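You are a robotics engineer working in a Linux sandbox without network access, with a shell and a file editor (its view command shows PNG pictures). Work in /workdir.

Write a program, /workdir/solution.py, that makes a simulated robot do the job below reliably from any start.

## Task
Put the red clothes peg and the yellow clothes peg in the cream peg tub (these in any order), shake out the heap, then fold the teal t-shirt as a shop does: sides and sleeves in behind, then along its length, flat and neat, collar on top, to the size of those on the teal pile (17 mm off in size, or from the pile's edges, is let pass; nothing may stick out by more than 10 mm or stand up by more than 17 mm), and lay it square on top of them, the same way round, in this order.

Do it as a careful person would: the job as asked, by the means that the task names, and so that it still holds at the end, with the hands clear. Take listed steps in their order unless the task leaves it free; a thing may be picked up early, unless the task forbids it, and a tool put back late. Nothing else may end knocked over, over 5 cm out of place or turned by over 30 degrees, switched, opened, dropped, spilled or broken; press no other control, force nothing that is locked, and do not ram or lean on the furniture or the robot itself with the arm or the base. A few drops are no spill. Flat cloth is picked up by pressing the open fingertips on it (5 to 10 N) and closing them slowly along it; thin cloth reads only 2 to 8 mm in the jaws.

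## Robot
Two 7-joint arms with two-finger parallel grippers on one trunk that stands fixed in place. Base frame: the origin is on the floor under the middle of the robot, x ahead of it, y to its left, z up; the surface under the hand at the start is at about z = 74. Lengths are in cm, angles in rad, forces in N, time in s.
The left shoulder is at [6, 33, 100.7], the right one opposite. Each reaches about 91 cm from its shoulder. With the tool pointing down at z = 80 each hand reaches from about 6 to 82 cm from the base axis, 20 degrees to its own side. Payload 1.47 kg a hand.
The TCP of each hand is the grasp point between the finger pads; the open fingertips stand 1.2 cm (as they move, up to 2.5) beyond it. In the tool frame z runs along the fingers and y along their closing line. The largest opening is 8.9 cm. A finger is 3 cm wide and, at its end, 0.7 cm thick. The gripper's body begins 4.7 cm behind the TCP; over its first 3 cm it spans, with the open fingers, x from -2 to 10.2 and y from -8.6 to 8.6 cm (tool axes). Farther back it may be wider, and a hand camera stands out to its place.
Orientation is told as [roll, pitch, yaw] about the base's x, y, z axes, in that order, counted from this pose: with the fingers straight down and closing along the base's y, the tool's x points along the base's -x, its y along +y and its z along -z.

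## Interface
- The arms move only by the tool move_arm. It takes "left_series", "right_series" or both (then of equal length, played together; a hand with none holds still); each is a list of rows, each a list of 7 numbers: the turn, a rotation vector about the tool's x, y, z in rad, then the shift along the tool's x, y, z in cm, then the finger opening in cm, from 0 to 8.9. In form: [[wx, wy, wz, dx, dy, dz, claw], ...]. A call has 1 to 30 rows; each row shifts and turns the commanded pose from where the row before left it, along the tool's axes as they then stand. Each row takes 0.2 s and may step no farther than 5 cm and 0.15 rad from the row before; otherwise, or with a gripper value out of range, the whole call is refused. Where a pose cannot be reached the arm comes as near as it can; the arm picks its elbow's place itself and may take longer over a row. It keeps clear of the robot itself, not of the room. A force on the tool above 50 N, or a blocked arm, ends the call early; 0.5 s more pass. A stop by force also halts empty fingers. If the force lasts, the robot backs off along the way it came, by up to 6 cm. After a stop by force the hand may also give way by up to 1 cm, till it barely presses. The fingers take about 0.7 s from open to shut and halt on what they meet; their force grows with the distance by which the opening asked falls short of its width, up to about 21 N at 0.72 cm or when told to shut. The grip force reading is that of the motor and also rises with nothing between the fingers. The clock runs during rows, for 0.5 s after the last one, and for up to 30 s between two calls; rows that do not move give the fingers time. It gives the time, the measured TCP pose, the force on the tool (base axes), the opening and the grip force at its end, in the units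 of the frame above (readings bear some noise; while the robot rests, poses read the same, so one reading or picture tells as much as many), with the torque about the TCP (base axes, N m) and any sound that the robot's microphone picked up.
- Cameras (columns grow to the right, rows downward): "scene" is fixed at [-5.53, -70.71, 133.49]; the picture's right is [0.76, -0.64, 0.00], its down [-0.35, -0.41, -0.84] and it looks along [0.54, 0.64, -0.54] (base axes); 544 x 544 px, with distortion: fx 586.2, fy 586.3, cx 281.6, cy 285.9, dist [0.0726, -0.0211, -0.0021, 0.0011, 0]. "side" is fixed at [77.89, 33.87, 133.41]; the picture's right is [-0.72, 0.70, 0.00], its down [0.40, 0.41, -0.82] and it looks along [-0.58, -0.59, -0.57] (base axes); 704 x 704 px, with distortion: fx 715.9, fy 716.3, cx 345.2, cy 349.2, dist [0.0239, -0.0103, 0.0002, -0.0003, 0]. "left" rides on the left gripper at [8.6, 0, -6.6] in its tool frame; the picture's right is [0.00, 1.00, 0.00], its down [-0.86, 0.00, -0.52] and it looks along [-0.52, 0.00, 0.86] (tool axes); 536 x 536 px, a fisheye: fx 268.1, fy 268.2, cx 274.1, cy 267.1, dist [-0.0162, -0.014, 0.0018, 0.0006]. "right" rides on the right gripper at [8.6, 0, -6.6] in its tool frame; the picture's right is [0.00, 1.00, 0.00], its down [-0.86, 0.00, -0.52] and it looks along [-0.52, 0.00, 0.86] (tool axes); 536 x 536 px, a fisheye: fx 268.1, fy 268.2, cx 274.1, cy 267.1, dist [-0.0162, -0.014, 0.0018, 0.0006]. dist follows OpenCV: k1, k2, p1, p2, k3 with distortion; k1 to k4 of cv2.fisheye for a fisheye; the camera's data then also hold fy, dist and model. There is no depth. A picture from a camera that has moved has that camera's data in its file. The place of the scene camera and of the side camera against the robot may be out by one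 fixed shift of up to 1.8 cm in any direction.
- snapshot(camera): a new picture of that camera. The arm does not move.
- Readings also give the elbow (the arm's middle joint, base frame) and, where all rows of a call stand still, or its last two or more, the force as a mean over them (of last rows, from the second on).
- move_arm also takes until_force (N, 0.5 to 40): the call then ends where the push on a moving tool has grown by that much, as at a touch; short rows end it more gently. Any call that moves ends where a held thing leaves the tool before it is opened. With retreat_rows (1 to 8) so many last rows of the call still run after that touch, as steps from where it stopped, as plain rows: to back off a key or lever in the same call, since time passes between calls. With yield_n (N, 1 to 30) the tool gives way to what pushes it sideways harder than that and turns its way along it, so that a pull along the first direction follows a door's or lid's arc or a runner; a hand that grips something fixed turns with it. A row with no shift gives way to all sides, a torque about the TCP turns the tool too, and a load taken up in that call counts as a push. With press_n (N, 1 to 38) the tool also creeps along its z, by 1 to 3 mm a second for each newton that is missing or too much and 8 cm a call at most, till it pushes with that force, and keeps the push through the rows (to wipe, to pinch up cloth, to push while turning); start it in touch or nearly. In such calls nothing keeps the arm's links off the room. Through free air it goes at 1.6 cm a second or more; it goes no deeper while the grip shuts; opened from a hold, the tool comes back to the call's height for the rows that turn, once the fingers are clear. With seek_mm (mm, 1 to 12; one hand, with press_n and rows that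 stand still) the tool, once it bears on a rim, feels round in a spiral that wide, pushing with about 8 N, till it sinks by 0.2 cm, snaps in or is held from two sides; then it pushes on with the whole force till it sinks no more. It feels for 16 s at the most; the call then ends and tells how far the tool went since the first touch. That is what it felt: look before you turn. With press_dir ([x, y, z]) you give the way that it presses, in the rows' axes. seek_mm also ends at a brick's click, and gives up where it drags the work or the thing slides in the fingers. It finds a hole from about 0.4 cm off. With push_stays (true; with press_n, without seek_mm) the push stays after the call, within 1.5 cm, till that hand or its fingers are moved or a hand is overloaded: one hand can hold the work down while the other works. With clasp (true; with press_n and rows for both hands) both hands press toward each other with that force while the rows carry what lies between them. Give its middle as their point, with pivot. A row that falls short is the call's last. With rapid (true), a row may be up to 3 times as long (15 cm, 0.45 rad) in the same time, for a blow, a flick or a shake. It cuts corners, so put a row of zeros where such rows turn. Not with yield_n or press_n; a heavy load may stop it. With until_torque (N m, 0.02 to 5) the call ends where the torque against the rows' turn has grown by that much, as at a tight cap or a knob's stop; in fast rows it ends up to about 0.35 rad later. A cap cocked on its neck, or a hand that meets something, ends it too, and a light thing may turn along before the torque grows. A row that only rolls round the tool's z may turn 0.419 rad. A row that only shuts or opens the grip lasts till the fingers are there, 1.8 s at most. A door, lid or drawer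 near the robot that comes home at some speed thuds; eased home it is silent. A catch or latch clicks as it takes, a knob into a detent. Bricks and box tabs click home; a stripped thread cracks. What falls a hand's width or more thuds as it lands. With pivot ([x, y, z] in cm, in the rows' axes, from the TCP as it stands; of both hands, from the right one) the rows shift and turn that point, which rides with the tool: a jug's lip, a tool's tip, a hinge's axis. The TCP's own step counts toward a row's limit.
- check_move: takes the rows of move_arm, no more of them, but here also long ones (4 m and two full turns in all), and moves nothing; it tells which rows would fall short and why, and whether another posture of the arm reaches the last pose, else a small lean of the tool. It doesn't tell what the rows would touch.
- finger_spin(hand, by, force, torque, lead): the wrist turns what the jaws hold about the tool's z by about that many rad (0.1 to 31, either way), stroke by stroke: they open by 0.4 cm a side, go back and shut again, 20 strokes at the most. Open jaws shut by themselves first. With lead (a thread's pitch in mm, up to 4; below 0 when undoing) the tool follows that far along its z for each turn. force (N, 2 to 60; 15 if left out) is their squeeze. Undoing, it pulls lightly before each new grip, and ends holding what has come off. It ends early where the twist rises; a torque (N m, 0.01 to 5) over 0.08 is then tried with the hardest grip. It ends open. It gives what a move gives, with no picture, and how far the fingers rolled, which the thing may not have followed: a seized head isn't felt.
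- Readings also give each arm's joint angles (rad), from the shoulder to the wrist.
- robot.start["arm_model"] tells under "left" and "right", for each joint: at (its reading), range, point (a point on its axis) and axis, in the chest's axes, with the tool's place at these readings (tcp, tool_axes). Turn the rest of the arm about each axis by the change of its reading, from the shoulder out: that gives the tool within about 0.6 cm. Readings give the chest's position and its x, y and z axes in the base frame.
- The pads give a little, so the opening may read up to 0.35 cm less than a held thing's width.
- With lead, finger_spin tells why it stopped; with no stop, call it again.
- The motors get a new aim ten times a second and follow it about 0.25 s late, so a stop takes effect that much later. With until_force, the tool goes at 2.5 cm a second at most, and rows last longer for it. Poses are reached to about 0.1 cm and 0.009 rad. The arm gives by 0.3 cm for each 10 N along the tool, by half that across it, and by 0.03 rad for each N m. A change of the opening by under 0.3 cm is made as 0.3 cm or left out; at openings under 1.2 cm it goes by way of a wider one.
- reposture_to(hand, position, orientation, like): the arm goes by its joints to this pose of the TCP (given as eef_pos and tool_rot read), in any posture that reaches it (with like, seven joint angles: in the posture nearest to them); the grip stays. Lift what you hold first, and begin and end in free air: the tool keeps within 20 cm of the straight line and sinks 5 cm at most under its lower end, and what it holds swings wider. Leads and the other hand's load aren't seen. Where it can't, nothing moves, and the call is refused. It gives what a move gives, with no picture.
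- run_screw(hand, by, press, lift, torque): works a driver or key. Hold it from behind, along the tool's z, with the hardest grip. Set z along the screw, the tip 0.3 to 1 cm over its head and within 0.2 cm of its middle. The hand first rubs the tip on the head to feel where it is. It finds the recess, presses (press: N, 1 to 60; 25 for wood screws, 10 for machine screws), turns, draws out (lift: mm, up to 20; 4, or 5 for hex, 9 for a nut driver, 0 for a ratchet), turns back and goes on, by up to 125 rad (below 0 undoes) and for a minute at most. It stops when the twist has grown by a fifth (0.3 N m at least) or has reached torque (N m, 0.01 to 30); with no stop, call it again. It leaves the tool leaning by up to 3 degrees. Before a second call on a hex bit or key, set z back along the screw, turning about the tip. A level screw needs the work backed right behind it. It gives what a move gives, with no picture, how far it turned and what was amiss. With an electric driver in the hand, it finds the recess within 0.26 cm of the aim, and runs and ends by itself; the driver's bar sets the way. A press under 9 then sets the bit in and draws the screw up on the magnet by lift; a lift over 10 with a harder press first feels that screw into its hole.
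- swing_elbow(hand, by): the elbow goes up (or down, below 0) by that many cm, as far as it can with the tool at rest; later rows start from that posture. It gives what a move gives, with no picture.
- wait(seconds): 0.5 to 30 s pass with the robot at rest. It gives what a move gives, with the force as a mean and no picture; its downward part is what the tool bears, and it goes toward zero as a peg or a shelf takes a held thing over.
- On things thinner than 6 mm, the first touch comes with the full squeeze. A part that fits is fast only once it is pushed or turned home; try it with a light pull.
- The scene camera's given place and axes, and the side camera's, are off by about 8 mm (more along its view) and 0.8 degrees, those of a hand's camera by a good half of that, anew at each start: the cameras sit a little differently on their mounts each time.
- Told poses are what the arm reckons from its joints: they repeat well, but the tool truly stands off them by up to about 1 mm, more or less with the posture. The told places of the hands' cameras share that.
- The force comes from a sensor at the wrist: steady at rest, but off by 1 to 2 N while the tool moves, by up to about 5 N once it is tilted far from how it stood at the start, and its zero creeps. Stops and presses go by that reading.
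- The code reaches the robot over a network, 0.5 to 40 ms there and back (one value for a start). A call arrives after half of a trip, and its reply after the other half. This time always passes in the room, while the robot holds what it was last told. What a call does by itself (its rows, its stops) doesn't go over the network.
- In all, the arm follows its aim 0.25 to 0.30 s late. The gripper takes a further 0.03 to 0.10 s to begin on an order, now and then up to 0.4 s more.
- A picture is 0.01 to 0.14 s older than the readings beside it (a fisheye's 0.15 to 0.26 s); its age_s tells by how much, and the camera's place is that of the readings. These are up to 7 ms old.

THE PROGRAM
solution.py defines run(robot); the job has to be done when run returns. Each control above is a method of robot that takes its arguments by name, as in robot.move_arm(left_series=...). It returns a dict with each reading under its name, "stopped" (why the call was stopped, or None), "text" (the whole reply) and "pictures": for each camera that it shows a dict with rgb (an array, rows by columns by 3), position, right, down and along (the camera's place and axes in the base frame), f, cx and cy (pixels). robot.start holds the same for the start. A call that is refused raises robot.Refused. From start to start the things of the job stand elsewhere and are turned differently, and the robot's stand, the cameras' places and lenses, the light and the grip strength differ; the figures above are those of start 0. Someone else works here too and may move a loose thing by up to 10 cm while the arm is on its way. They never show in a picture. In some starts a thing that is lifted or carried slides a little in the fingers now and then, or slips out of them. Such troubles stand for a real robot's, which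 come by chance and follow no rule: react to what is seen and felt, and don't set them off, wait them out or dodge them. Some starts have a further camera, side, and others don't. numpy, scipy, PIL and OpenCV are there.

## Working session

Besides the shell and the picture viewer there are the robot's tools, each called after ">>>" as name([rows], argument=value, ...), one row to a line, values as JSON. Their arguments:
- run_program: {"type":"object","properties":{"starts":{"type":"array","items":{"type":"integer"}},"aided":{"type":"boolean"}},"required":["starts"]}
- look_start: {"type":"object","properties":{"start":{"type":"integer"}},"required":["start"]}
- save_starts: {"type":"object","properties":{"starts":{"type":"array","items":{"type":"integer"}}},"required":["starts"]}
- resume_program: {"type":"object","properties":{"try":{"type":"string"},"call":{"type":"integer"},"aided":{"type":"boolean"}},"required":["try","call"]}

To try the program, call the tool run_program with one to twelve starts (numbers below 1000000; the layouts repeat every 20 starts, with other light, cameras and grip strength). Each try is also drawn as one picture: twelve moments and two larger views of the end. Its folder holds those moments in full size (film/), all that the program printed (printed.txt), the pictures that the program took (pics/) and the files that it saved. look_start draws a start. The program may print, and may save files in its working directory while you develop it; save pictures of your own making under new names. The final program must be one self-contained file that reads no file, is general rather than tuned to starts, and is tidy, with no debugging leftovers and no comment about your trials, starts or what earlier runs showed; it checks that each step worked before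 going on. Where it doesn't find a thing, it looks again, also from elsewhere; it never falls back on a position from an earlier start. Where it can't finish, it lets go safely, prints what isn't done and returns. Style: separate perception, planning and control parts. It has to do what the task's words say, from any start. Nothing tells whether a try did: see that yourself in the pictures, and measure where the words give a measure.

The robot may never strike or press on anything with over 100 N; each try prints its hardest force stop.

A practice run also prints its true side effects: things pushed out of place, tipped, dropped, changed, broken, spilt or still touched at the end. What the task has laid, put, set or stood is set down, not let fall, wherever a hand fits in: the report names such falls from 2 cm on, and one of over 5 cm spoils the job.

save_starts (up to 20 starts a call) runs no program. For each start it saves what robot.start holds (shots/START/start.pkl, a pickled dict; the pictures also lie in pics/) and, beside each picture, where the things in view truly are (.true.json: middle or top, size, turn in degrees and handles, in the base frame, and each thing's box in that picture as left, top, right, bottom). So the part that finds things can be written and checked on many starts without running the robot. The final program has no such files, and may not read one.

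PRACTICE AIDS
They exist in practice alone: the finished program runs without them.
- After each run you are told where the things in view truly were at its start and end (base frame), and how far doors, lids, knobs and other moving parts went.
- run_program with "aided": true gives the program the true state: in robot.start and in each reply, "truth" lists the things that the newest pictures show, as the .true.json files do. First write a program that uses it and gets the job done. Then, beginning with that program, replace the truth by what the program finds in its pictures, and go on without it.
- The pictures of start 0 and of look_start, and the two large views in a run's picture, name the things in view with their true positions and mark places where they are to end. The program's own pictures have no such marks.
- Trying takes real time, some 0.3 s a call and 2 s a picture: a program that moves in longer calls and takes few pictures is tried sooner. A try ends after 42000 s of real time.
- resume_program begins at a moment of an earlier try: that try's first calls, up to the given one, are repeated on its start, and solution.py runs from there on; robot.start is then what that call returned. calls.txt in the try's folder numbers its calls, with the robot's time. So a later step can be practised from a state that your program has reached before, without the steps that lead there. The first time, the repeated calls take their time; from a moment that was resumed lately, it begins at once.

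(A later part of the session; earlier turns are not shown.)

```bash
cd /workdir && cat src/p3_shirt.py src/p4_paths.py src/p6_control.py
```

```text
# ---------------------------------------------------------------------------
# Perception: the shirt
# ---------------------------------------------------------------------------

# The flat shirt's outline in its own frame, which starts at the hem's middle and points to the collar.
HALF_WIDTH, SHIRT_LENGTH, SLEEVES_AT = 15.9, 43.5, 33.0
PRINT_AT = (27.0, 0.0)
OUTLINE_PLAY = 1.5
TOP = Edge([(40.3, -12.5), (43.5, -5.3), (42.3, -2.7), (42, 0), (42.3, 2.7), (43.5, 5.3), (40.3, 12.5)],
           [(21, HALF_WIDTH), (11, HALF_WIDTH)], [(11, -HALF_WIDTH), (21, -HALF_WIDTH)], margin=OUTLINE_PLAY)
Lying = namedtuple("Lying", "place hem flat face_up")


def frame_of_hem(ends):
    return Place(ends.mean(0), heading(ends[1] - ends[0]) + PI / 2)


class Silhouette:
    """The loose shirt's outline on the table, as far as several pictures agree on it."""

    def __init__(self, pictures, board):
        views = [TopView(picture, TABLE + 0.4, (12, 84), (-42, 42)) for picture in pictures]
        self.view = view = views[0]
        yellow = [each.coloured("yellow") for each in views]
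        cloth = [each.coloured("teal") | each.coloured("yellow", 0.1) for each in views]
        agreed = np.any(cloth, 0) & np.all([mask | ~each.seen for mask, each in zip(cloth, views)], 0)
        on_board = board.local(view.points)
        off_board = (np.abs(on_board) > BOARD_HALF + 0.5).any(-1) & (on_board[..., 1] > 0)
        patches = view.patches(view.grown(view.grown(agreed & off_board, 0.45), -0.45), 40)
        if not patches:
            raise Mishap("the shirt is not in view")
        mask = ~view.patches(~patches[0], 0)[0]
        self.outline = view.outline(mask)
        self.points = view.points[mask]
        self.printed = view.points[mask & np.any(yellow, 0)]
        self.field = np.clip(view.depth(mask) / OUTLINE_PLAY, -1, 1)

    def corners(self, arm=26):
        """Indices of the outline's sharp outward turns, judged over `arm` points to each side."""
        ahead = np.roll(self.outline, -arm, 0) - self.outline
        directions = np.arctan2(ahead[:, 1], ahead[:, 0])
        turns = wrapped(directions - np.roll(directions, arm))
        return np.flatnonzero((turns > 0.7) & (turns == maximum_filter1d(turns, arm, mode="wrap")))

    def hem(self, arm=50):
        """The hem's ends: square corners a shirt's width apart on a straight edge. None if there are none."""
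        found = []
        for i, j in itertools.permutations(self.corners(), 2):
            ends, last = self.outline[[i, j]], (j - i) % len(self.outline)
            local = Place(ends[0], heading(ends[1] - ends[0])).local(np.roll(self.outline, -i, 0))
            length, bow = local[last, 0], np.abs(local[:last, 1]).max()
            if 26 < length < 34.5 and bow < 3.2 and self.print_fits(frame_of_hem(ends)):
                slants = [abs(heading(side) - PI / 2) for side in (local[-arm], local[(last + arm) % len(local)] - local[last])]
                if max(slants) < 0.7:
                    found.append((abs(length - 2 * HALF_WIDTH) / 4 + bow / 2 + sum(slants), ends))
        return min(found, key=lambda item: item[0])[1] if found else None

    def print_area(self, chosen=slice(None)):
        return len(self.printed[chosen]) * self.view.cell ** 2

    def print_fits(self, shirt):
        return self.print_area() < 10 or distance(shirt.local(self.printed.mean(0)), PRINT_AT) < 11

    def lying(self):
        """How the shirt lies; None while its hem is not free."""
        hem = self.hem()
        if hem is None:
            return None
        by_hem = frame_of_hem(hem)
        by_top = TOP.settle(self.view, self.field, by_hem)
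        if TOP.match(self.view, self.field, by_top) > 0.78 and distance(by_hem.origin, by_top.origin) < 2.5:
            place = Place(by_hem.origin, heading(by_top.world([SHIRT_LENGTH, 0]) - by_hem.origin))
            return Lying(place, hem, True, self.print_area() > 10)
        return Lying(by_hem, hem, False, self.fish_faces_left(by_hem))

    def fish_faces_left(self, shirt):
        """True of a shirt on its back, also with its top turned over: the printed fish's body is left of the axis."""
        across = shirt.local(self.printed)[:, 1]
        if self.print_area() > 20:
            across -= (across.min() + across.max()) / 2
        return self.print_area(np.abs(across - 2.6) < 1.5) > self.print_area(np.abs(across + 2.6) < 1.5)

    def shoulders_smooth(self, shirt):
        """Whether both shoulders slope gently; a pleat beside a sleeve makes the outline drop steeply."""
        middle = self.extent(shirt, 1, 12, 22).mean()
        reaches = [[self.extent(shirt, 0, middle + side * out - 0.6, middle + side * out + 0.6)[1] for out in (9.4, 14.0)]
                   for side in (-1, 1)]
        return max(inner - outer for inner, outer in reaches) < 3.3

    def extent(self, frame, axis, low, high):
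        """Least and greatest reach along one axis of a frame, typical of the band from `low` to `high` on the other."""
        local = frame.local(self.points)
        bands = [local[np.abs(local[:, 1 - axis] - at) < 0.3, axis] for at in np.linspace(low, high, 7)]
        reaches = [(band.min(), band.max()) for band in bands if len(band)]
        if len(reaches) < 4:
            raise Mishap("the shirt does not lie where it should")
        return np.median(reaches, axis=0)

    def outward(self, tip):
        """The way in which a corner of the outline points."""
        near = self.points[np.linalg.norm(self.points - tip, axis=1) < 4.5]
        return unit(tip - near.mean(0))


# ---------------------------------------------------------------------------
# Planning: poses and paths
# ---------------------------------------------------------------------------

ROW_TIME = 0.2
FINGER_LENGTH, FINGER_THICKNESS, WRIST_TO_TIPS = 2.45, 0.7, 27.1
WIDE, WIDE_SHORTER = 8.9, 1.25
CAMERA_ON_TOOL = np.array([8.6, 0.0, -6.6])
POINTING_DOWN = np.diag([-1.0, 1.0, -1.0])
SHOULDER = {LEFT: np.array([6.0, 33.0, 100.7]), RIGHT: np.array([6.0, -33.0, 100.7])}
UPRIGHT = np.zeros(2)


class Pose(namedtuple("Pose", "x y z yaw lean_x lean_y opening")):
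    """A hand: the place of its fingertips, its turn about the vertical, the way and angle that its fingers lean."""

    @staticmethod
    def of(at, z, yaw, lean=UPRIGHT, opening=0.0):
        return Pose(*at, z, yaw, *lean, opening)

    @staticmethod
    def of_tool(tcp, axes, near_yaw, opening):
        lean = unit(axes[:2, 2]) * np.arccos(np.clip(-axes[2, 2], -1, 1))
        turn = Rotation.from_rotvec([-lean[1], lean[0], 0]).as_matrix() @ axes @ POINTING_DOWN
        tips = tcp + FINGER_LENGTH * axes[:, 2]
        return Pose.of(tips[:2], tips[2], near_yaw + wrapped(heading(turn[:, 0]) - near_yaw), lean, opening)

    @staticmethod
    def of_camera(camera, yaw, lean=UPRIGHT):
        axes = Pose.of((0, 0), 0, yaw, lean).axes
        return Pose.of_tool(camera - axes @ CAMERA_ON_TOOL, axes, yaw, WIDE)

    @property
    def at(self):
        return np.array([self.x, self.y])

    @property
    def lean(self):
        return np.array([self.lean_x, self.lean_y])

    @property
    def axes(self):
        turn = Rotation.from_rotvec([self.lean_y, -self.lean_x, 0]) * Rotation.from_rotvec([0, 0, self.yaw])
        return turn.as_matrix() @ POINTING_DOWN

    @property
    def tcp(self):
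        return np.array(self[:3]) - FINGER_LENGTH * self.axes[:, 2]

    def but(self, at=None, lean=None, **changes):
        if at is not None:
            changes.update(x=at[0], y=at[1])
        if lean is not None:
            changes.update(lean_x=lean[0], lean_y=lean[1])
        return self._replace(**changes)

    def moved(self, by=(0, 0), up=0.0):
        return self.but(at=self.at + by, z=self.z + up)

    def by_finger(self, side):
        """The pose that has its finger on that side where this one has the middle between the fingers."""
        closing = self.axes[:, 1]
        shift = -closing * np.sign(closing[:2] @ side) * self.opening / 2
        return self.moved(shift[:2], shift[2])


def azimuth(hand, at):
    return heading(np.subtract(at[:2], SHOULDER[hand][:2]))


def yaw_for(hand, at, camera):
    """The yaw within the wrist's range that puts the hand's camera on the given side."""
    return azimuth(hand, at) + (heading(camera) + PI - azimuth(hand, at)) % (2 * PI)


def yaw_margin(hand, at, yaw):
    return PI - 0.1 - abs(yaw - azimuth(hand, at) - PI)


def in_reach(hand, pose):
    """Whether the wrist is neither too far from the shoulder nor too near."""
    fingers = pose.axes[:, 2]
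    wrist = np.array(pose[:3]) - WRIST_TO_TIPS * fingers - SHOULDER[hand]
    stretch = np.hypot(wrist @ fingers, np.linalg.norm(np.cross(wrist, fingers)) - 7.6)
    return stretch <= 63.5 and np.linalg.norm(wrist) >= 22.5


def within_reach(hand, pose):
    """The pose, leaning just enough more to be in reach."""
    away = towards(azimuth(hand, pose.at))
    leaning = (pose.but(lean=pose.lean + extra * away) for extra in sorted(0.05 * np.arange(-14, 21), key=abs))
    return next((each for each in leaning if in_reach(hand, each)), pose)


def eased(routes, speed):
    """Evenly timed poses along the hands' routes, in step with each other, with a soft start and stop."""
    routes = {hand: np.array(route) for hand, route in routes.items()}
    legs = np.array([np.diff(route, axis=0) for route in routes.values()])
    shifts = np.linalg.norm(legs[..., :3], axis=-1) / (speed * ROW_TIME)
    turns = (np.abs(legs[..., 3]) + np.linalg.norm(legs[..., 4:6], axis=-1)) / min(0.012 * speed, 0.21)
    marks = np.r_[0, np.cumsum(np.maximum(shifts, turns).max(0) + 1e-6)]
    times = np.linspace(0, 1, max(3, int(np.ceil(marks[-1]))) + 1)[1:]
    done = marks[-1] * (times - 0.85 * np.sin(2 * PI * times) / (2 * PI))
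    return {hand: [Pose(*row) for row in np.transpose([np.interp(done, marks, column) for column in route.T])]
            for hand, route in routes.items()}


def straight(start, end, rows):
    return [Pose(*row) for row in np.linspace(start, end, rows + 1)[1:]]


def in_short_steps(paths, most_shift, most_turn):
    """The hands' paths with poses put in wherever a step is too long for one row."""
    steps = np.array([np.diff(path, axis=0) for path in paths.values()])
    turns = np.abs(steps[..., 3]) + np.linalg.norm(steps[..., 4:6], axis=-1)
    shifts = np.linalg.norm(steps[..., :3], axis=-1) + FINGER_LENGTH * turns
    parts = np.maximum(shifts / most_shift, turns / most_turn).max(0).astype(int) + 1
    return {hand: [pose for a, b, rows in zip(path, path[1:], parts) for pose in straight(a, b, rows)]
            for hand, path in paths.items()}


def rows_along(poses):
    """The rows of move_arm that lead from the first pose through the others."""
    return [[*map(float, Rotation.from_matrix(a.axes.T @ b.axes).as_rotvec()), *map(float, a.axes.T @ (b.tcp - a.tcp)),
             float(np.clip(b.opening, 0, WIDE))] for a, b in zip(poses, poses[1:])]


def pinch_lean(pinch, opening):
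    """The lean that keeps the outer finger on the table while the inner one rests on thick cloth."""
    return pinch.sweep * np.arcsin(min(pinch.bite.thickness / (opening + FINGER_THICKNESS), np.sin(pinch.bite.most_lean)))


def closing_path(start, pinch):
    """Shuts the fingers slowly; with a sweep, the hand follows so that the inner finger stays put."""
    inner, creep = start.by_finger(-pinch.sweep), 0.01 * towards(start.yaw)
    path = []
    for row, opening in enumerate([start.opening] * 2 + list(np.linspace(start.opening, 1.4, 4)[1:]) + [0.0] * 2):
        lean = start.lean + pinch_lean(pinch, opening) - pinch_lean(pinch, start.opening)
        pose = inner.but(lean=lean, opening=max(opening, 0.4)).by_finger(pinch.sweep)
        path.append(pose.moved(creep * row).but(opening=opening))
    return path


def fold_path(hand, start, fold, rows):
    """An arch from the hand's place to its mirror image beyond the crease, the wrist going ahead of the fingers."""
    way, off = unit(fold.landing - fold.pinch.at), start.at - fold.pinch.at
    radius = distance(fold.landing, fold.pinch.at) / 2 - off @ way
    first, last = start.lean - way * fold.lead, -way * fold.lean
    arch = [start.but(at=start.at + way * radius * (1 - np.cos(PI * t)),
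                      lean=first + (last - first) * min(3 * t, 1),
                      z=start.z + (TABLE + fold.height - start.z) * t + 0.9 * radius * np.sin(PI * t))
            for t in np.r_[0.012, np.linspace(0, 1, rows + 1)[1:-1], 0.985, 1]]
    return [within_reach(hand, pose) for pose in arch]


def stroke_path(hand, start, way, height, length, opening=2.5):
    """Lets go of an edge and draws the rear finger over it, which smooths out the crimp of the pinch."""
    rise = opening * np.sin(np.linalg.norm(start.lean))
    z = TABLE + height
    steps = [(0, start.z + rise, 1), (0.02, start.z + rise, 1), (0.3 * length, z + 0.8 * rise, 0.8),
             (0.65 * length, z + 0.6 * rise, 0.6), (length, z + 0.4 * rise, 0.4), (length + 1, z + 4, 0.2), (length + 1, z + 8, 0)]
    path = [start.but(z=start.z + rise / 2, opening=opening / 2 + 0.1)]
    path += [start.but(at=start.at + way * s, z=level, lean=start.lean * share, opening=opening) for s, level, share in steps]
    return [within_reach(hand, pose).by_finger(-way) for pose in path]


# ---------------------------------------------------------------------------
# Control
# ---------------------------------------------------------------------------

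MOST_ROWS = 30
BRISK, STEADY, GENTLE = 34.0, 19.0, 11.0
PINCH_TRIES = 3


class Arms:
    """Moves the hands, and keeps the poses that they were last told."""

    def __init__(self, robot):
        self.robot, self.reading = robot, robot.start
        self.aim = {}
        for hand in HANDS:
            roll = SIDE[hand] * self.reading[hand + "_joint angles"][6]
            self.aim[hand] = self.measured(hand, azimuth(hand, self.reading[hand + "_eef_pos"]) + PI + roll, self.gap(hand))

    def measured(self, hand, near_yaw, opening):
        axes = Rotation.from_euler("xyz", self.reading[hand + "_tool_rot"]).as_matrix() @ POINTING_DOWN
        return Pose.of_tool(np.array(self.reading[hand + "_eef_pos"], float), axes, near_yaw, opening)

    def gap(self, hand):
        return self.reading[hand + "_finger_gap"]

    def holding(self):
        return [hand for hand in HANDS if self.aim[hand].opening == 0 and self.gap(hand) > 0.08]

    def play(self, paths, **options):
        """Plays one pose a row; tells whether the hands got to the end."""
        scale = 3 if options.get("rapid") else 1
        paths = in_short_steps({hand: [self.aim[hand], *path] for hand, path in paths.items()}, 4.9 * scale, 0.145 * scale)
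        for first in range(0, len(next(iter(paths.values()))), MOST_ROWS):
            parts = {hand: [self.aim[hand], *path[first:first + MOST_ROWS]] for hand, path in paths.items()}
            self.reading = self.robot.move_arm(**{hand + "_series": rows_along(part) for hand, part in parts.items()}, **options)
            if not all([self._note_end(hand, part, "press_n" in options) for hand, part in parts.items()]):
                return False
        return True

    def _note_end(self, hand, path, pressed):
        end = path[-1]
        now = self.measured(hand, end.yaw, end.opening)
        off = np.abs(np.subtract(now, end))
        cut_short = self.reading["stopped"] or "out of reach" in self.reading["text"]
        if cut_short or off[:2 if pressed else 3].max() > 1.2 or off[3:6].max() > 0.08:
            nearest = min(path, key=lambda pose: distance(pose[:3], now[:3]))
            self.aim[hand] = self.measured(hand, nearest.yaw, end.opening)
            return False
        if pressed:
            end = end.but(z=now.z - 0.3)
        elif distance(path[-2][:3], end[:3]) < 1.6:
            end = end.but(at=now.at, z=now.z)
        self.aim[hand] = end
        return True

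    def glide(self, goals, speed=BRISK):
        """Goes smoothly to a pose, or through a list of poses, for each hand named."""
        routes = {hand: [goal] if isinstance(goal, Pose) else goal for hand, goal in goals.items()}
        routes = {hand: [self.aim[hand]] + [within_reach(hand, pose) for pose in route] for hand, route in routes.items()}
        return self.play(eased(routes, speed), rapid=True)

    def reach(self, goals, speed=BRISK):
        if not self.glide(goals, speed):
            raise Mishap("a hand did not get to its place")

    def check_grip(self, hands, arrived=True):
        if not arrived or set(hands) - set(self.holding()):
            raise Mishap("the grip was lost or the way was blocked")

    def carry(self, goals, speed=STEADY):
        self.check_grip(goals, self.glide(goals, speed))

    def settle_elbow(self, hand):
        """Sets the elbow upright again; left to itself it drifts toward the trunk or a joint's end."""
        aim = self.aim[hand]
        toward = azimuth(hand, aim.at)
        if abs(self.reading[hand + "_joint angles"][2]) > 0.3:
            like = [-SIDE[hand] * toward, 0, 0, 1.7, 0, 1.5, SIDE[hand] * (aim.yaw - toward - PI)]
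            with suppress(self.robot.Refused):
                self.reading = self.robot.reposture_to(hand=hand, position=self.reading[hand + "_eef_pos"],
                                                       orientation=self.reading[hand + "_tool_rot"], like=list(map(float, like)))
                self.aim[hand] = self.measured(hand, aim.yaw, aim.opening)

    def lower_to_touch(self, hand, z, force):
        start = self.aim[hand]
        self.play({hand: straight(start, start.but(z=z), int((start.z - z) / 0.35) + 1)}, until_force=force)

    def set_opening(self, hands, opening):
        self.play({hand: [self.aim[hand].but(opening=opening)] for hand in hands})

    def come_down(self, goals):
        """Lowers the hands slowly; one that meets anything firm stops them."""
        if not self.play({hand: straight(self.aim[hand], within_reach(hand, pose), 8) for hand, pose in goals.items()}, until_force=15):
            raise Mishap("something is in a hand's way")

    def pinch(self, starts, pinches):
        """Presses the open fingertips on the cloth and shuts them along it; a hand that gets too little tries farther in."""
        self.reach({hand: coming_in(pose, pinches[hand])[0] for hand, pose in starts.items()})
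        for tries in range(1, PINCH_TRIES + 1):
            self.reach({hand: coming_in(pose, pinches[hand])[1] for hand, pose in starts.items()}, STEADY)
            self.come_down(starts)
            if not self.play({hand: closing_path(self.aim[hand], pinches[hand]) for hand in starts}, press_n=6):
                self.set_opening(starts, 0)
            starts = {hand: pose.moved(0.9 * pinches[hand].sweep - 0.5 * pinches[hand].camera)
                      for hand, pose in starts.items() if self.gap(hand) <= pinches[hand].bite.least_gap}
            if not starts:
                return
        raise Mishap("the cloth could not be pinched")

    def stroke(self, way, heights, length):
        self.play({hand: stroke_path(hand, self.aim[hand], way, height, length) for hand, height in heights.items()}, rapid=True)

    def let_go(self, hands=HANDS):
        """Opens where the hands are and rises clear."""
        opened = {hand: self.aim[hand].but(opening=max(self.aim[hand].opening, 3.5)) for hand in hands}
        self.play({hand: [pose.moved(up=up) for up in (0.02, 0.04, 1, 4, 8)] for hand, pose in opened.items()})


class Cameras:
    """The hands' cameras, with their mount errors taken out once these are known."""

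    def __init__(self, robot, arms):
        self.robot, self.arms = robot, arms
        self.mounts = {hand: np.zeros(6) for hand in HANDS}

    def picture(self, hand):
        return Picture(self.robot.snapshot(camera=hand)["pictures"][hand], self.mounts[hand], self.arms.gap(hand))

    def calibrate(self, hand, shots):
        self.mounts[hand] = calibrate_mount(shots)
```

```bash
cd /workdir && cat src/p5_plans.py
```

```text
# ---------------------------------------------------------------------------
# Planning: where to pinch the shirt, and how to hold it
# ---------------------------------------------------------------------------

# How cloth is taken: the opening, the thickness under the inner finger, the most that the fingers may lean,
# from how far inside and above the hand comes in, and the least gap that shows that all layers are caught.
Bite = namedtuple("Bite", "opening thickness most_lean way_in least_gap", defaults=(0.0, 0.0, (7, 8), 0.08))
# The fingers meet `at`; the outer one comes in along `sweep` (zero: both close in); the camera is best on side `camera`.
Pinch = namedtuple("Pinch", "at sweep camera bite floor", defaults=(Bite(3.2), TABLE))
Fold = namedtuple("Fold", "pinch landing height lean lead", defaults=(0.0,))

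HEM_AT = 68.5
CREASE, HEM_CREASE = PILE_WIDTH / 2, PILE_WIDTH / 2 - 0.5
SLEEVE_HEIGHTS = (1.5, 2.3)
SHOULDER_GRIP, SHOULDER_DEPTH = 7.0, 3.4
GRIP_FROM_COLLAR, GRIP_DEPTH = 5.9, 2.5
PAT_HEIGHT = 0.25
LEAST_BULGE, DROOPING_BULGE = 0.6, 1.1
PILE_IN_REACH = np.array([43.0, -37.0])


def pinch_pose(hand, pinch, camera):
    z, opening = pinch.floor + 0.55 + 0.38 * pinch.bite.thickness, pinch.bite.opening
    inner = Pose.of(pinch.at, z, yaw_for(hand, pinch.at, camera), pinch_lean(pinch, opening), opening)
    return inner.by_finger(pinch.sweep)


def coming_in(start, pinch):
    """The two poses by which a hand comes to a pinch: one beside and above it, one straight above."""
    inside, above = pinch.bite.way_in
    return start.moved(inside * pinch.sweep, above), start.moved(up=above / 2)


class Workspace:
    """The free table between the board and the washing tub; the shirt is laid along the first axis of `lane`."""

    def __init__(self, board, basin):
        self.board = board
        self.basin = cv2.convexHull(basin.astype(np.float32)) if len(basin) else None
        rightmost = board.world(BOARD_CORNERS)[:, 1].max() + 25.5
        for slant in np.arange(0, -0.3, -0.01):
            self.lane = Place(np.array([25.0, max(-2.0 + 12 * slant, rightmost)]) - 25.0 * towards(slant), slant)
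            corner, side = (self.from_basin(self.lane.world([along, HALF_WIDTH])) for along in (HEM_AT - 2.2, 48))
            if corner > 6.3 and side > 2.0:
                break

    def from_basin(self, point):
        return np.inf if self.basin is None else -cv2.pointPolygonTest(self.basin, tuple(map(float, point)), True)

    def can_pinch(self, point):
        off_board = (np.abs(self.board.local(point)) - BOARD_HALF).max() > 2.5
        return TABLE_EDGE < point[0] < 72 and point[1] < 38 and off_board and self.from_basin(point) > 3.0

    def can_take(self, pinches):
        return all(self.can_pinch(pinch.at) for pinch in pinches.values())

    def pinch_poses(self, pinches, turns=dict.fromkeys(HANDS, 0.0)):
        """The open hands just above the cloth, their cameras clear and their wrists free to go on by `turns`."""
        sides = (1, -1) if distance(pinches[LEFT].at, pinches[RIGHT].at) > 18 else (1,)

        def merit(hand, at, camera):
            yaw = yaw_for(hand, at, camera)
            later = yaw_margin(hand, self.lane.world([30, 0]), yaw + turns[hand])
            clear = min(self.from_basin(at + camera * out) for out in (4, 7, 10)) > 1.0
            return min(yaw_margin(hand, at, yaw), later, 0.15), clear

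        poses = {}
        for hand, pinch in pinches.items():
            camera = max((side * pinch.camera for side in sides), key=lambda camera: merit(hand, pinch.at, camera))
            poses[hand] = pinch_pose(hand, pinch, camera)
        return poses

    def plan_hold(self, pinches, lane):
        """Pinch poses for a two-handed hold that is to stand across a lane, and that hold."""
        line = pinches[LEFT].at - pinches[RIGHT].at
        turns = {hand: wrapped(heading(SIDE[hand] * line) - heading(pinch.camera)) - line_turn(pinches) + lane.angle
                 for hand, pinch in pinches.items()}
        starts = self.pinch_poses(pinches, turns)
        return starts, Hold(lane, float(np.linalg.norm(line)), {hand: starts[hand].yaw + turns[hand] for hand in HANDS})


def line_turn(points):
    """How far the line from the right hand's point to the left hand's is turned from lying straight across."""
    return wrapped(heading(points[LEFT].at - points[RIGHT].at) - PI / 2)


class Hold(namedtuple("Hold", "lane span yaws")):
    """Two hands on the cloth, side by side across a lane: how far apart they are, and their yaws."""

    def pose(self, hand, along, z):
        return Pose.of(self.lane.world([along, SIDE[hand] * self.span / 2]), z, self.yaws[hand])

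    def route(self, *points):
        return {hand: [within_reach(hand, self.pose(hand, *point)) for point in points] for hand in HANDS}

    def lift_route(self, starts, along, z):
        """From the pinches up to a point of the lane, turning about the middle between the hands."""
        middle = (np.mean([pose.at for pose in starts.values()], 0) + self.lane.world([along, 0])) / 2
        back = (line_turn(starts) - self.lane.angle) / 2
        halfway = Hold(Place(middle, self.lane.angle + back), self.span, {hand: yaw + back for hand, yaw in self.yaws.items()})
        return {hand: [starts[hand].moved(up=5), halfway.pose(hand, 0, (TABLE + z) / 2), self.pose(hand, along, z)]
                for hand in HANDS}


def side_by_side(first, second):
    """Two pinches, the one farther left for the left hand."""
    return dict(zip(HANDS, sorted((first, second), key=lambda pinch: -pinch.at[1])))


def end_pinches(seen, workspace, other_pair):
    """Pinches on the two farthest tips of crumpled cloth; with `other_pair`, on its third corner and the tip nearer to that."""
    outline = np.array([point for point in seen.outline[::3] if workspace.can_pinch(point)])
    if len(outline) < 10:
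        raise Unfinished("the shirt lies out of reach")
    apart = np.linalg.norm(outline[:, None] - outline, axis=-1)
    tips = outline[list(np.unravel_index(apart.argmax(), apart.shape))]
    if other_pair:
        corner = outline[np.abs((outline - tips[0]) @ left_of(unit(tips[1] - tips[0]))).argmax()]
        pairs = [pair for pair in ((corner, tips[0]), (corner, tips[1])) if distance(*pair) > 18]
        tips = min(pairs, key=lambda pair: distance(*pair), default=tips)
    return side_by_side(*[Pinch(tip - 1.2 * seen.outward(tip), np.zeros(2), seen.outward(tip)) for tip in tips])


def sleeve_pinches(seen, shirt):
    """Pinches on both sleeves of the spread shirt, level with each other."""
    edges = seen.extent(shirt, 1, SLEEVES_AT - 1, SLEEVES_AT + 1)
    return side_by_side(*[Pinch(shirt.world([SLEEVES_AT, edge - side * 1.8]), np.zeros(2), side * shirt.across)
                          for side, edge in zip((-1, 1), edges)])


def hem_pinches(hem, face_up):
    """Pinches on the hem's corners, shared out so that the shirt comes down on its face when laid away from the robot."""
    shirt = frame_of_hem(hem)
    pinches = [Pinch(corner + 2.05 * shirt.along - 1.2 * side * shirt.across, shirt.along, side * shirt.across, Bite(3.4))
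               for side, corner in zip((1, -1), hem)]
    return dict(zip(HANDS if face_up else HANDS[::-1], pinches))


def changed_over(pinches):
    return {LEFT: pinches[RIGHT], RIGHT: pinches[LEFT]}


def hands_would_cross(pinches):
    def stretch(shared_out):
        return max(distance(pinch.at, SHOULDER[hand][:2]) for hand, pinch in shared_out.items())

    return abs(line_turn(pinches)) > 1.85 or stretch(pinches) > max(67, stretch(changed_over(pinches)))


def lies_in_lane(seen, lying, lane):
    """Whether the shirt lies on its face at full length, with its hem at the lane's far end."""
    if lying is None or lying.face_up or lying.place.local(seen.outline)[:, 0].max() < 37:
        return False
    return distance(lying.place.origin, lane.world([HEM_AT, 0])) < 3.5 and abs(wrapped(lying.place.angle - lane.angle - PI)) < 0.15


def can_be_folded(lying, workspace):
    return lying.flat and distance(*lying.hem) > 28.5 and min(map(workspace.from_basin, lying.hem)) > 4.5


def side_fold(seen, shirt, side):
    """Folds for the hem's corner and the sleeve that turn one side in; the side left of the shirt's axis comes second.

    The near hand comes in low, under the other arm, and its wrist leads the way out from there.
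    """
    inward, second = -side * shirt.across, side > 0
    outline = shirt.local(seen.outline)
    sleeve = outline[(outline[:, 0] > SLEEVES_AT - 1.5) & (outline[:, 0] < SLEEVES_AT + 3)]
    tip = sleeve[np.argmax(side * sleeve[:, 1])]
    corner_across = seen.extent(shirt, 1, 2, 4)[int(second)] - side * 2.0
    corner = (seen.extent(shirt, 0, corner_across - 0.8, corner_across + 0.8)[0] + 1.7, corner_across)
    far, near = (RIGHT, LEFT) if second else (LEFT, RIGHT)
    grips = {far: (corner, (0, 14), HEM_CREASE, (1.1, 0.2)),
             near: (tip - (0, side * 2.2), (11, 6), CREASE, (SLEEVE_HEIGHTS[int(second)], 0.6, 0.18))}
    folds = {}
    for hand, (point, way_in, line, arch) in grips.items():
        pinch = Pinch(shirt.world(point), inward, -shirt.along, Bite(3.0, way_in=way_in))
        folds[hand] = Fold(pinch, pinch.at + inward * (2 * (side * point[1] - line) - 0.6), *arch)
    return folds


def collar_reach(seen, frame):
    """How far the neck's two points lie along a frame that points to the collar."""
    return np.mean([seen.extent(frame, 0, across - 0.6, across + 0.6)[1] for across in (-5.3, 5.3)])


def length_fold(seen, shirt):
    """Folds for both hands that bring the narrowed shirt's shoulders, flaps and all, over to its hem."""
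    hem_middle, chest_middle = seen.extent(shirt, 1, 3, 10).mean(), seen.extent(shirt, 1, 30, 39).mean()
    crease = collar_reach(seen, shirt) - PILE_LENGTH - 0.2
    folds = {}
    for hand, side in SIDE.items():
        across = chest_middle - side * SHOULDER_GRIP
        along = seen.extent(shirt, 0, across - 1, across + 1)[1] - SHOULDER_DEPTH
        at = shirt.world([along, across])
        bite = Bite(np.clip(at[0] - TABLE_EDGE, 3.0, SHOULDER_DEPTH + 1.2), thickness=0.3, most_lean=0.06, least_gap=0.25)
        pinch = Pinch(at, -shirt.along, -side * shirt.across, bite)
        folds[hand] = Fold(pinch, shirt.world([2 * crease - along, across - chest_middle + hem_middle]), 2.2, 0.28)
    return folds


def packet_frame(seen, shirt):
    """The folded shirt's frame, from its middle toward its collar, and its length."""
    collar, crease = seen.extent(shirt, 0, -6, 6)
    near, far = (np.array([along, seen.extent(shirt, 1, along - 2, along + 2).mean()]) for along in (crease - 4, collar + 6))
    frame = Place(shirt.world(near), shirt.angle + heading(far - near))
    ends = [seen.extent(frame, 0, -6, 6)[0], collar_reach(seen, frame)]
    return Place(frame.world([np.mean(ends), 0]), wrapped(frame.angle)), np.ptp(ends)


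def packet_is_neat(seen, shirt):
    """Whether the folded shirt shows its print and has about the size of those on the pile, with nothing sticking out."""
    packet, length = packet_frame(seen, shirt)
    widths = np.array([np.ptp(seen.extent(packet, 1, along, along + 3)) for along in (-8.5, -2, 4)])
    fits = abs(length - PILE_LENGTH) < 1.8 and -2.0 < min(widths - PILE_WIDTH) and max(widths - PILE_WIDTH) < 1.4
    return fits and seen.print_area() > 35 and overhang(seen.outline, Pile(packet, PILE_LENGTH, PILE_WIDTH)) < 1.5


def packet_pinches(seen, packet, along):
    """Pinches on the sides near the collar: with these and the crease, all folds are held while the packet hangs."""
    edges = seen.extent(packet, 1, along - 1.5, along + 1.5)
    bite = Bite(GRIP_DEPTH + 1.8, thickness=1.1, most_lean=0.55, way_in=(-2, 8), least_gap=0.48)
    return side_by_side(*[Pinch(packet.world([along, edge - side * GRIP_DEPTH]), -side * packet.across, packet.along, bite)
                          for side, edge in zip((-1, 1), edges)])


# Ways of the hands with the packet, from the pinch and to the release: how far along and how high the fingertips are,
# how far the fingers lean inward, how far they are rolled with the hanging packet, and the slack left between them.
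LIFTING = ((-1, TABLE + 6, 0.6, 0.25, 0.1), (-5, TABLE + 12, 0.8, 0.7, 0.8), (-10, TABLE + 17.5, 0.95, 1.2, 1.4),
           (-11, TABLE + 25, 0.95, 1.35, 1.5))
STACKING = ((-17.2, PILE_TOP + 21, 0.95, 1.35, 1.5), (-17.2, PILE_TOP + 16, 0.95, 1.3, 1.5), (-9.8, PILE_TOP + 11, 0.9, 0.85, 1.2),
            (-3.0, PILE_TOP + 4.6, 0.75, 0.3, 0.6), (-0.2, PILE_TOP + 1.7, 0.6, 0, 0.1), (-0.2, PILE_TOP + 1.5, 0.6, -0.28, -1.0))


def packet_route(lane, span, steps):
    return {hand: [Pose.of(lane.world([along, side * (span - slack) / 2]), z, lane.angle + PI - side * roll, -side * lean * lane.across)
                   for along, z, lean, roll, slack in steps] for hand, side in SIDE.items()}


def leaving_path(start, outward):
    """Draws the lower finger out from under the packet's edge, on the level, and rises."""
    tilt = np.linalg.norm(start.lean)
    return [start.but(opening=opening).moved(outward * (opening * np.cos(tilt) / 2 + out), opening * np.sin(tilt) / 2 + up)
            for opening, out, up in ((2.5, 0, 0), (5, 0, 0), (5, 0.1, 0.1), (5, 0.5, 2), (5, 1, 6), (5, 1, 10))]


def pat_path(pile, along):
    """The right hand's way for a pat on each side of the stack, on two spread fingertips."""
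    spots = [Pose.of(pile.world([along, across]), PILE_TOP, pile.angle + PI, opening=4.5) for across in (4.7, -4.7)]
    return [spot.moved(up=up) for spot in spots for up in (5.5, 2.4, 0.9, PAT_HEIGHT, PAT_HEIGHT, 2.4, 5.5)]


def nudge_path(outline, pile, side):
    """The right hand's way, fingers shut, to push in the three largest bulges of one side; empty if it has none.

    A large bulge droops, so it is pushed from lower down, except at the far end, where the tub stands.
    """
    sizes, path = bulges(outline, pile, side), []
    for along in sorted(at for at in sorted(sizes, key=sizes.get)[-3:] if sizes[at] > LEAST_BULGE):
        z, stop = (PILE_TOP - 0.6, 0.95) if sizes[along] > DROOPING_BULGE and along < 1 else (PILE_TOP + 0.2, 0.5)
        start, above = sizes[along] + 1.4, PILE_TOP + 3
        steps = ((start, above), (start, z + 0.6), (start - 0.1, z), ((start + stop) / 2, z), (stop, z), (stop, z),
                 (stop + 0.3, z), (start, z + 0.3), (start, above))
        path += [Pose.of(pile.place.world([along, side * (pile.width / 2 + out)]), level, pile.place.angle + PI) for out, level in steps]
    return path


def corner_views(pile):
    """The right hand's poses with its camera above the pile's near right corner and its far left one."""
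    corner = np.array([pile.length, pile.width]) / 2
    return [Pose.of_camera(np.r_[pile.place.world(side * corner), PILE_TOP + 29], pile.place.angle + yaw)
            for side, yaw in ((-1, PI / 2), (1, PI))]


def board_shift(board, pile, packet):
    """The shift of the board that brings the pile within reach of both hands; a steeper slant would turn the board."""
    wanted = (PILE_IN_REACH - pile.origin) @ np.array([board.along, board.across]).T
    room = board.local(packet.points)[:, 1].min() - BOARD_HALF[1] - 3.3
    across = max(min(wanted[1], room), 0.0)
    return board.along * np.clip(wanted[0], -0.2 * across, 0.2 * across) + board.across * across


def push_route(board, shift):
    """The right hand's way down beside the board, along with it on two spread fingers, and up again."""
    way = board.across * np.sign(shift @ board.across)
    contact = board.origin - way * (BOARD_HALF[1] + 1.3)
    touching = Pose.of(contact, TABLE + 0.25 - WIDE_SHORTER, yaw_for(RIGHT, contact, -way), opening=WIDE)
    end = touching.moved(shift)
    return ([touching.moved(-2.2 * way, 16), touching.moved(-2.2 * way)], [touching, end],
            [end.moved(-way), end.moved(-2 * way, 16)])
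```

```bash
cd /workdir && cat src/p7_job.py
```

```text
# ---------------------------------------------------------------------------
# The job
# ---------------------------------------------------------------------------

PEG_SLOTS = {"red": 1.6, "yellow": -1.6}
PEG_TRIES, SPREAD_TRIES, LAY_TRIES, FOLD_TRIES = 5, 20, 3, 4
SURVEY_MIDDLE = {LEFT: np.array([45.0, 0.0, 0.0]), RIGHT: np.array([44.0, -48.0, 0.0])}
SURVEY_VIEWS = (((0, -5, 108), 0.5 * PI, 0), ((8, 0, 116), PI, 0), ((2, 5, 108), PI, 0.5), ((0, 7, 111), 1.45 * PI, 0))
PARKED_LEFT = Pose.of((42, 18), 109.5, PI, opening=WIDE)
SIDE_STROKE = 2
PAT_PLACES = (-8.6, -3.6, 1.4, 6.0)
NUDGE_ROUNDS = 2
NEAT_OVERHANG, MOST_OVERHANG, MOST_TO_NUDGE = 0.8, 1.35, 2.1


class Job:
    """The steps of the job. Each looks at its result, and raises Mishap or Unfinished if that is not right."""

    def __init__(self, robot):
        self.arms = Arms(robot)
        self.cameras = Cameras(robot, self.arms)
        self.board = self.board_home = self.workspace = None
        self.on_pile = False

    # Looking

    def survey(self, first_shots):
        """Calibrates both hand cameras from several sides and finds the board."""
        shots = {hand: [first_shots[hand]] for hand in HANDS}
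        for offset, yaw, lean in SURVEY_VIEWS:
            self.arms.glide({hand: Pose.of_camera(SURVEY_MIDDLE[hand] + offset, yaw, lean * AHEAD) for hand in HANDS})
            for hand in HANDS:
                shots[hand].append(self.cameras.picture(hand).data)
        for hand in HANDS:
            self.cameras.calibrate(hand, shots[hand])
        self.look_at_board()
        self.board_home = self.board

    def rise_to(self, goals):
        self.arms.glide({hand: [self.arms.aim[hand].but(z=max(self.arms.aim[hand].z, 88)), goal] for hand, goal in goals.items()})

    def views_of_board(self):
        """Pictures of the board and what is on it: from above, then from other places."""
        middle = np.array([*(self.board.origin if self.board else SURVEY_MIDDLE[RIGHT][:2]), 0])
        for offset, yaw in (((6, 0, 112), PI), ((8, 10, 120), PI), ((0, -6, 114), 0.6 * PI)):
            self.rise_to({LEFT: PARKED_LEFT, RIGHT: Pose.of_camera(middle + offset, yaw)})
            yield self.cameras.picture(RIGHT)

    def search(self, name, find):
        for picture in self.views_of_board():
            found = find(picture)
            if found is not None:
                return found, picture
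        raise Unfinished(f"the {name} was not found")

    def look_at_board(self):
        self.board, picture = self.search("board", find_board)
        return picture

    def look_at_pile(self, top=PILE_TOP):
        def find(picture):
            return find_pile(picture, self.board, top)

        return find(self.look_at_board()) or self.search("pile", find)[0]

    def trace_pile(self, pile, top):
        pictures = []
        for pose in corner_views(pile):
            self.rise_to({RIGHT: pose})
            pictures.append(self.cameras.picture(RIGHT))
        return pile_outline(pictures, pile, top)

    def look_at_shirt(self):
        y = self.workspace.lane.world([45, 0])[1] if self.workspace else 0.0
        for x, z in ((45, 109.5), (40, 120)):
            self.rise_to({hand: Pose.of((x, y + SIDE[hand] * 13), z, PI, opening=WIDE) for hand in HANDS})
            for hand in HANDS:
                self.arms.settle_elbow(hand)
            pictures = [self.cameras.picture(hand) for hand in HANDS]
            self.workspace = Workspace(self.board, find_basin(pictures[0]))
            with suppress(Mishap):
                return Silhouette(pictures, self.board)
        raise Unfinished("the shirt was not found")

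    # The pegs

    def put_pegs_away(self):
        """Puts in the tub each peg that is not seen there."""
        for colour in PEG_SLOTS:
            self.put_peg_away(colour)

    def put_peg_away(self, colour):
        def find(picture):
            return find_peg(picture, colour, self.board.origin)

        for tries_left in range(PEG_TRIES, -1, -1):
            tub, picture = self.search("peg tub", find_tub)
            if peg_in_tub(picture, tub, colour):
                return
            if not tries_left:
                raise Unfinished(f"the {colour} peg is not in the tub")
            peg = find(picture) or self.search(f"{colour} peg", find)[0]
            try:
                self.pick_peg(peg, colour)
                self.set_peg_down(PEG_SLOTS[colour])
            except Mishap:
                self.release_peg()

    def pick_peg(self, peg, colour):
        def over(place):
            return Pose.of(place.origin, 85.5, PI + wrapped(place.angle, PI), opening=3.6)

        floor = BOARD_TOP if (np.abs(self.board.local(peg.origin)) < BOARD_HALF).all() else TABLE
        self.arms.reach({RIGHT: over(peg)})
        close_up = find_peg(self.cameras.picture(RIGHT), colour, peg.origin, floor)
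        if close_up is None or distance(close_up.origin, peg.origin) > 3:
            raise Mishap("the peg has been moved")
        self.arms.reach({RIGHT: [over(close_up).but(z=82), over(close_up).but(z=floor + 2.6)]}, STEADY)
        self.arms.lower_to_touch(RIGHT, floor + 0.23, 6)
        self.arms.set_opening([RIGHT], 0)
        self.arms.carry({RIGHT: self.arms.aim[RIGHT].but(z=82.5)})

    def set_peg_down(self, slot):
        tub = find_tub(self.cameras.picture(RIGHT))
        for place in ((-6, 0), (-10, -5)):
            if tub is None:
                self.arms.carry({RIGHT: Pose.of(self.board.world((0, 10)) + place, 88, PI)})
                tub = find_tub(self.cameras.picture(RIGHT))
        if tub is None:
            raise Mishap("the peg tub is not in view")
        tub = Place(tub.origin, wrapped(tub.angle, PI / 2))
        above = Pose.of(tub.world([0, slot]), BOARD_TOP + TUB_HEIGHT + 1.6, PI + tub.angle)
        self.arms.carry({RIGHT: above})
        self.arms.carry({RIGHT: above.but(z=BOARD_TOP + 2.2)}, GENTLE)
        self.arms.lower_to_touch(RIGHT, BOARD_TOP + 0.2, 3)
        self.arms.set_opening([RIGHT], 2.4)
        self.arms.glide({RIGHT: self.arms.aim[RIGHT].but(z=86)}, STEADY)

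    def release_peg(self):
        """After a mishap with a peg: sets it down if it is still held, and lets go."""
        if self.arms.holding():
            self.arms.lower_to_touch(RIGHT, TABLE + 0.2, 3)
            self.arms.let_go([RIGHT])

    # Spreading the shirt out

    def spread_out(self):
        """Shakes the shirt and lays it out until it lies flat on its face, hem far; gives its outline and frame.

        Swinging it round shifts its front against its back, so after that it is shaken again, by the sleeves.
        """
        shakes, lays, swung = 0, 0, False
        for tries_left in range(SPREAD_TRIES, 0, -1):
            seen = self.look_at_shirt()
            lying, workspace = seen.lying(), self.workspace
            in_lane = lies_in_lane(seen, lying, workspace.lane)
            if in_lane and can_be_folded(lying, workspace):
                if tries_left < SPREAD_TRIES / 2 or (not swung and seen.shoulders_smooth(lying.place)):
                    return seen, lying.place
            hem = lying and hem_pinches(lying.hem, lying.face_up)
            try:
                if in_lane and workspace.can_take(sleeve_pinches(seen, lying.place)):
                    shakes, lays, swung = 0, 0, False
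                    self.shake_out(sleeve_pinches(seen, lying.place))
                elif hem and lays < LAY_TRIES and workspace.can_take(hem):
                    shakes, lays, swung = 0, lays + 1, abs(line_turn(hem)) > 0.6
                    self.lay_by_hem(self.turn_round(hem) if hands_would_cross(hem) else hem)
                else:
                    shakes, lays = shakes + 1, 0
                    spread_wide = box_around(seen.outline)[2] > 21
                    self.shake_out(end_pinches(seen, workspace, shakes % 3 == 0 or (shakes % 3 == 2 and spread_wide)))
            except Mishap:
                self.put_down()
        raise Unfinished("the shirt would not lie flat")

    def take_up(self, pinches, lane, along, z, widest=np.inf):
        starts, hold = self.workspace.plan_hold(pinches, lane)
        self.arms.pinch(starts, pinches)
        hold = hold._replace(span=min(distance(self.arms.aim[LEFT].at, self.arms.aim[RIGHT].at), widest))
        self.arms.carry(hold.lift_route(self.arms.aim, along, z))
        return hold

    def lay_down(self, hold, route):
        self.arms.carry(hold.route(*route))
        self.arms.stroke(hold.lane.along, dict.fromkeys(HANDS, 0.8), 3)

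    def shake_out(self, pinches):
        """Shakes the shirt while it hangs slack, draws it taut, and lays it down toward the robot."""
        hold = self.take_up(pinches, self.workspace.lane, 42, 113, widest=30)
        hold = hold._replace(span=max(hold.span, 26))
        jerks = hold.route(*[(45, 124), (45, 124), (41, 113), (41, 113)] * 3)
        self.arms.check_grip(HANDS, self.arms.play(jerks, rapid=True))
        taut, rows = hold._replace(span=46), int((46 - hold.span) / 0.7) + 1
        self.arms.play({hand: straight(self.arms.aim[hand], taut.pose(hand, 41, 113), rows) for hand in HANDS}, until_force=3)
        self.arms.check_grip(HANDS)
        hold = hold._replace(span=distance(self.arms.aim[LEFT].at, self.arms.aim[RIGHT].at) - 1.0)
        self.arms.carry(hold.route((43, 113), (60, 113), (62, 107), (45, 87.5), (28, 75.6)), 21)
        self.arms.let_go()

    def lay_by_hem(self, pinches):
        hold = self.take_up(pinches, self.workspace.lane, 16, 118.6)
        self.lay_down(hold, [(18, 115.6), (30, 108.6), (HEM_AT - 5.5, 76.6), (HEM_AT - 2, 74.9)])

    def turn_round(self, pinches):
        """Takes the hem with the hands changed over and puts it down crosswise; gives the pinches that can now be made."""
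        lane = self.workspace.lane
        crosswise = Place(lane.world([47, 0]), lane.angle + PI / 2)
        hold = self.take_up(changed_over(pinches), crosswise, -4, 114)
        self.lay_down(hold, [(-9.5, 107), (-9.5, 95), (5, 76.6), (8, 74.9)])
        hem = self.look_at_shirt().hem()
        if hem is None or distance(hem.mean(0), crosswise.world([10, 0])) > 6:
            raise Mishap("the hem did not come down flat")
        return hem_pinches(hem, face_up=True)

    def put_down(self):
        """After a mishap: lays what the hands still hold on the table and lets go."""
        aim, lane = self.arms.aim, self.workspace.lane
        lifted = [hand for hand in self.arms.holding() if aim[hand].z > 95 or self.on_pile]
        span = distance(aim[LEFT].at, aim[RIGHT].at)
        if len(lifted) == 2 and span > 18:
            hold = Hold(lane, min(span, 30), {hand: aim[hand].yaw for hand in HANDS})
            self.arms.glide(hold.route((55, 105), (30, 77)), STEADY)
        elif lifted:
            hand, other = HANDS if lifted == [LEFT] else HANDS[::-1]
            self.arms.let_go([other])
            self.rise_to({other: Pose.of((35, SIDE[other] * 50), 112, PI, opening=WIDE)})
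            self.arms.glide({hand: [aim[hand].but(z=116), Pose.of(lane.world([62, -SIDE[hand] * 4]), 120, PI)]}, STEADY)
            self.arms.glide({hand: Pose.of(lane.world([28, SIDE[hand] * 10]), 76, PI)}, STEADY)
            self.on_pile = False
        self.arms.let_go()

    # Folding and stacking

    def fold_over(self, folds, rows, stroke):
        pinches = {hand: fold.pinch for hand, fold in folds.items()}
        self.arms.pinch(self.workspace.pinch_poses(pinches), pinches)
        paths = {hand: fold_path(hand, self.arms.aim[hand], fold, rows) for hand, fold in folds.items()}
        if not self.arms.play(paths, rapid=True):
            self.arms.glide({hand: path[-1].but(lean=UPRIGHT) for hand, path in paths.items()}, GENTLE)
        self.arms.stroke(pinches[LEFT].sweep, {hand: fold.height for hand, fold in folds.items()}, stroke)
        return self.look_at_shirt()

    def fold(self, seen, shirt):
        for side in (-1, 1):
            seen = self.fold_over(side_fold(seen, shirt, side), 10, SIDE_STROKE)
            if any(abs(max(side * seen.extent(shirt, 1, *band)) - CREASE) > 2.0 for band in ((4, 16), (24, 36))):
                raise Mishap("a side did not fold in straight")
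        seen = self.fold_over(length_fold(seen, shirt), 14, 5)
        if not packet_is_neat(seen, shirt):
            raise Mishap("the shirt did not fold in half neatly")
        return seen

    def stack(self, seen, shirt):
        """Lays the folded shirt on the pile and pats it flat; tells whether it lies square."""
        pile = self.look_at_pile()
        self.push_board(board_shift(self.board, pile.place, seen))
        pile = self.look_at_pile()
        pile = squared_up(pile, self.trace_pile(pile, PILE_TOP))
        self.carry_packet(self.look_at_shirt(), shirt, pile.place)
        self.pat_flat(pile.place)
        return self.straighten_sides(pile) < MOST_OVERHANG

    def carry_packet(self, seen, shirt, pile):
        packet, length = packet_frame(seen, shirt)
        pinches = packet_pinches(seen, packet, length / 2 - GRIP_FROM_COLLAR)
        self.arms.pinch(self.workspace.pinch_poses(pinches), pinches)
        left, right = (self.arms.aim[hand].at for hand in HANDS)
        span, grip = distance(left, right), Place((left + right) / 2, packet.angle)
        release = Place(pile.world(packet.local(grip.origin)), pile.angle)
        self.arms.carry(packet_route(grip, span, LIFTING), 13)
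        self.arms.carry(packet_route(release, span, STACKING[:1]), 13)
        self.on_pile = True
        self.arms.carry(packet_route(release, span, STACKING[1:]), GENTLE)
        self.arms.play({hand: leaving_path(self.arms.aim[hand], SIDE[hand] * pile.across) for hand in HANDS})

    def pat_flat(self, pile):
        paths = [pat_path(pile, along) for along in PAT_PLACES]
        self.rise_to({LEFT: PARKED_LEFT, RIGHT: paths[0][0]})
        for path in paths:
            if not self.arms.play({RIGHT: path}):
                self.arms.let_go([RIGHT])

    def straighten_sides(self, pile):
        """Pushes in what bulges over the pile's sides; gives how far the shirt then overhangs."""
        outline = self.trace_pile(pile, STACK_TOP)
        for _ in range(NUDGE_ROUNDS):
            paths = [path for path in (nudge_path(outline, pile, side) for side in (-1, 1)) if path]
            if not paths or not NEAT_OVERHANG < overhang(outline, pile) < MOST_TO_NUDGE:
                break
            for path in paths:
                self.rise_to({RIGHT: path[0].moved(up=3)})
                if not self.arms.play({RIGHT: path}):
                    self.arms.let_go([RIGHT])
            outline = self.trace_pile(pile, STACK_TOP)
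        return overhang(outline, pile)

    def take_off_pile(self):
        """Takes the shirt back to the table by its crease."""
        pile = self.look_at_pile(STACK_TOP)
        place = pile.place
        pinch = Pinch(place.world([3.2 - pile.length / 2, 0]), place.along, -place.across, Bite(5.0), PILE_TOP + 0.6)
        self.arms.pinch({RIGHT: pinch_pose(RIGHT, pinch, pinch.camera)}, {RIGHT: pinch})
        self.arms.carry({RIGHT: [self.arms.aim[RIGHT].moved(place.along * along, up) for along, up in ((3, 8), (10, 22), (10, 38))]})
        self.put_down()

    def push_board(self, shift):
        if abs(shift @ self.board.across) > 1.0:
            down, along, up = push_route(self.board, shift)
            self.arms.glide({RIGHT: down})
            self.arms.glide({RIGHT: along}, 7)
            self.arms.glide({RIGHT: up})

    def put_board_back(self):
        for _ in range(3):
            along, across = self.board.local(self.board_home.origin)
            if abs(across) < 1.5 and abs(along) < 4.0:
                return
            self.push_board(self.board_home.origin - self.board.origin)
            self.look_at_board()
        raise Unfinished("the board is not back in its place")

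    def fold_and_stack(self):
        for _ in range(FOLD_TRIES):
            try:
                if self.on_pile:
                    self.take_off_pile()
                seen, shirt = self.spread_out()
                if self.stack(self.fold(seen, shirt), shirt):
                    return
            except Mishap:
                self.put_down()
            finally:
                self.put_board_back()
        raise Unfinished("the shirt does not lie square on the pile" if self.on_pile else "the shirt is not folded and on the pile")


def run(robot):
    job = Job(robot)
    try:
        job.survey(robot.start["pictures"])
        job.put_pegs_away()
        job.fold_and_stack()
        job.put_pegs_away()
    except (Unfinished, Mishap, robot.Refused) as trouble:
        job.arms.let_go()
        print("Not done:", trouble)
```

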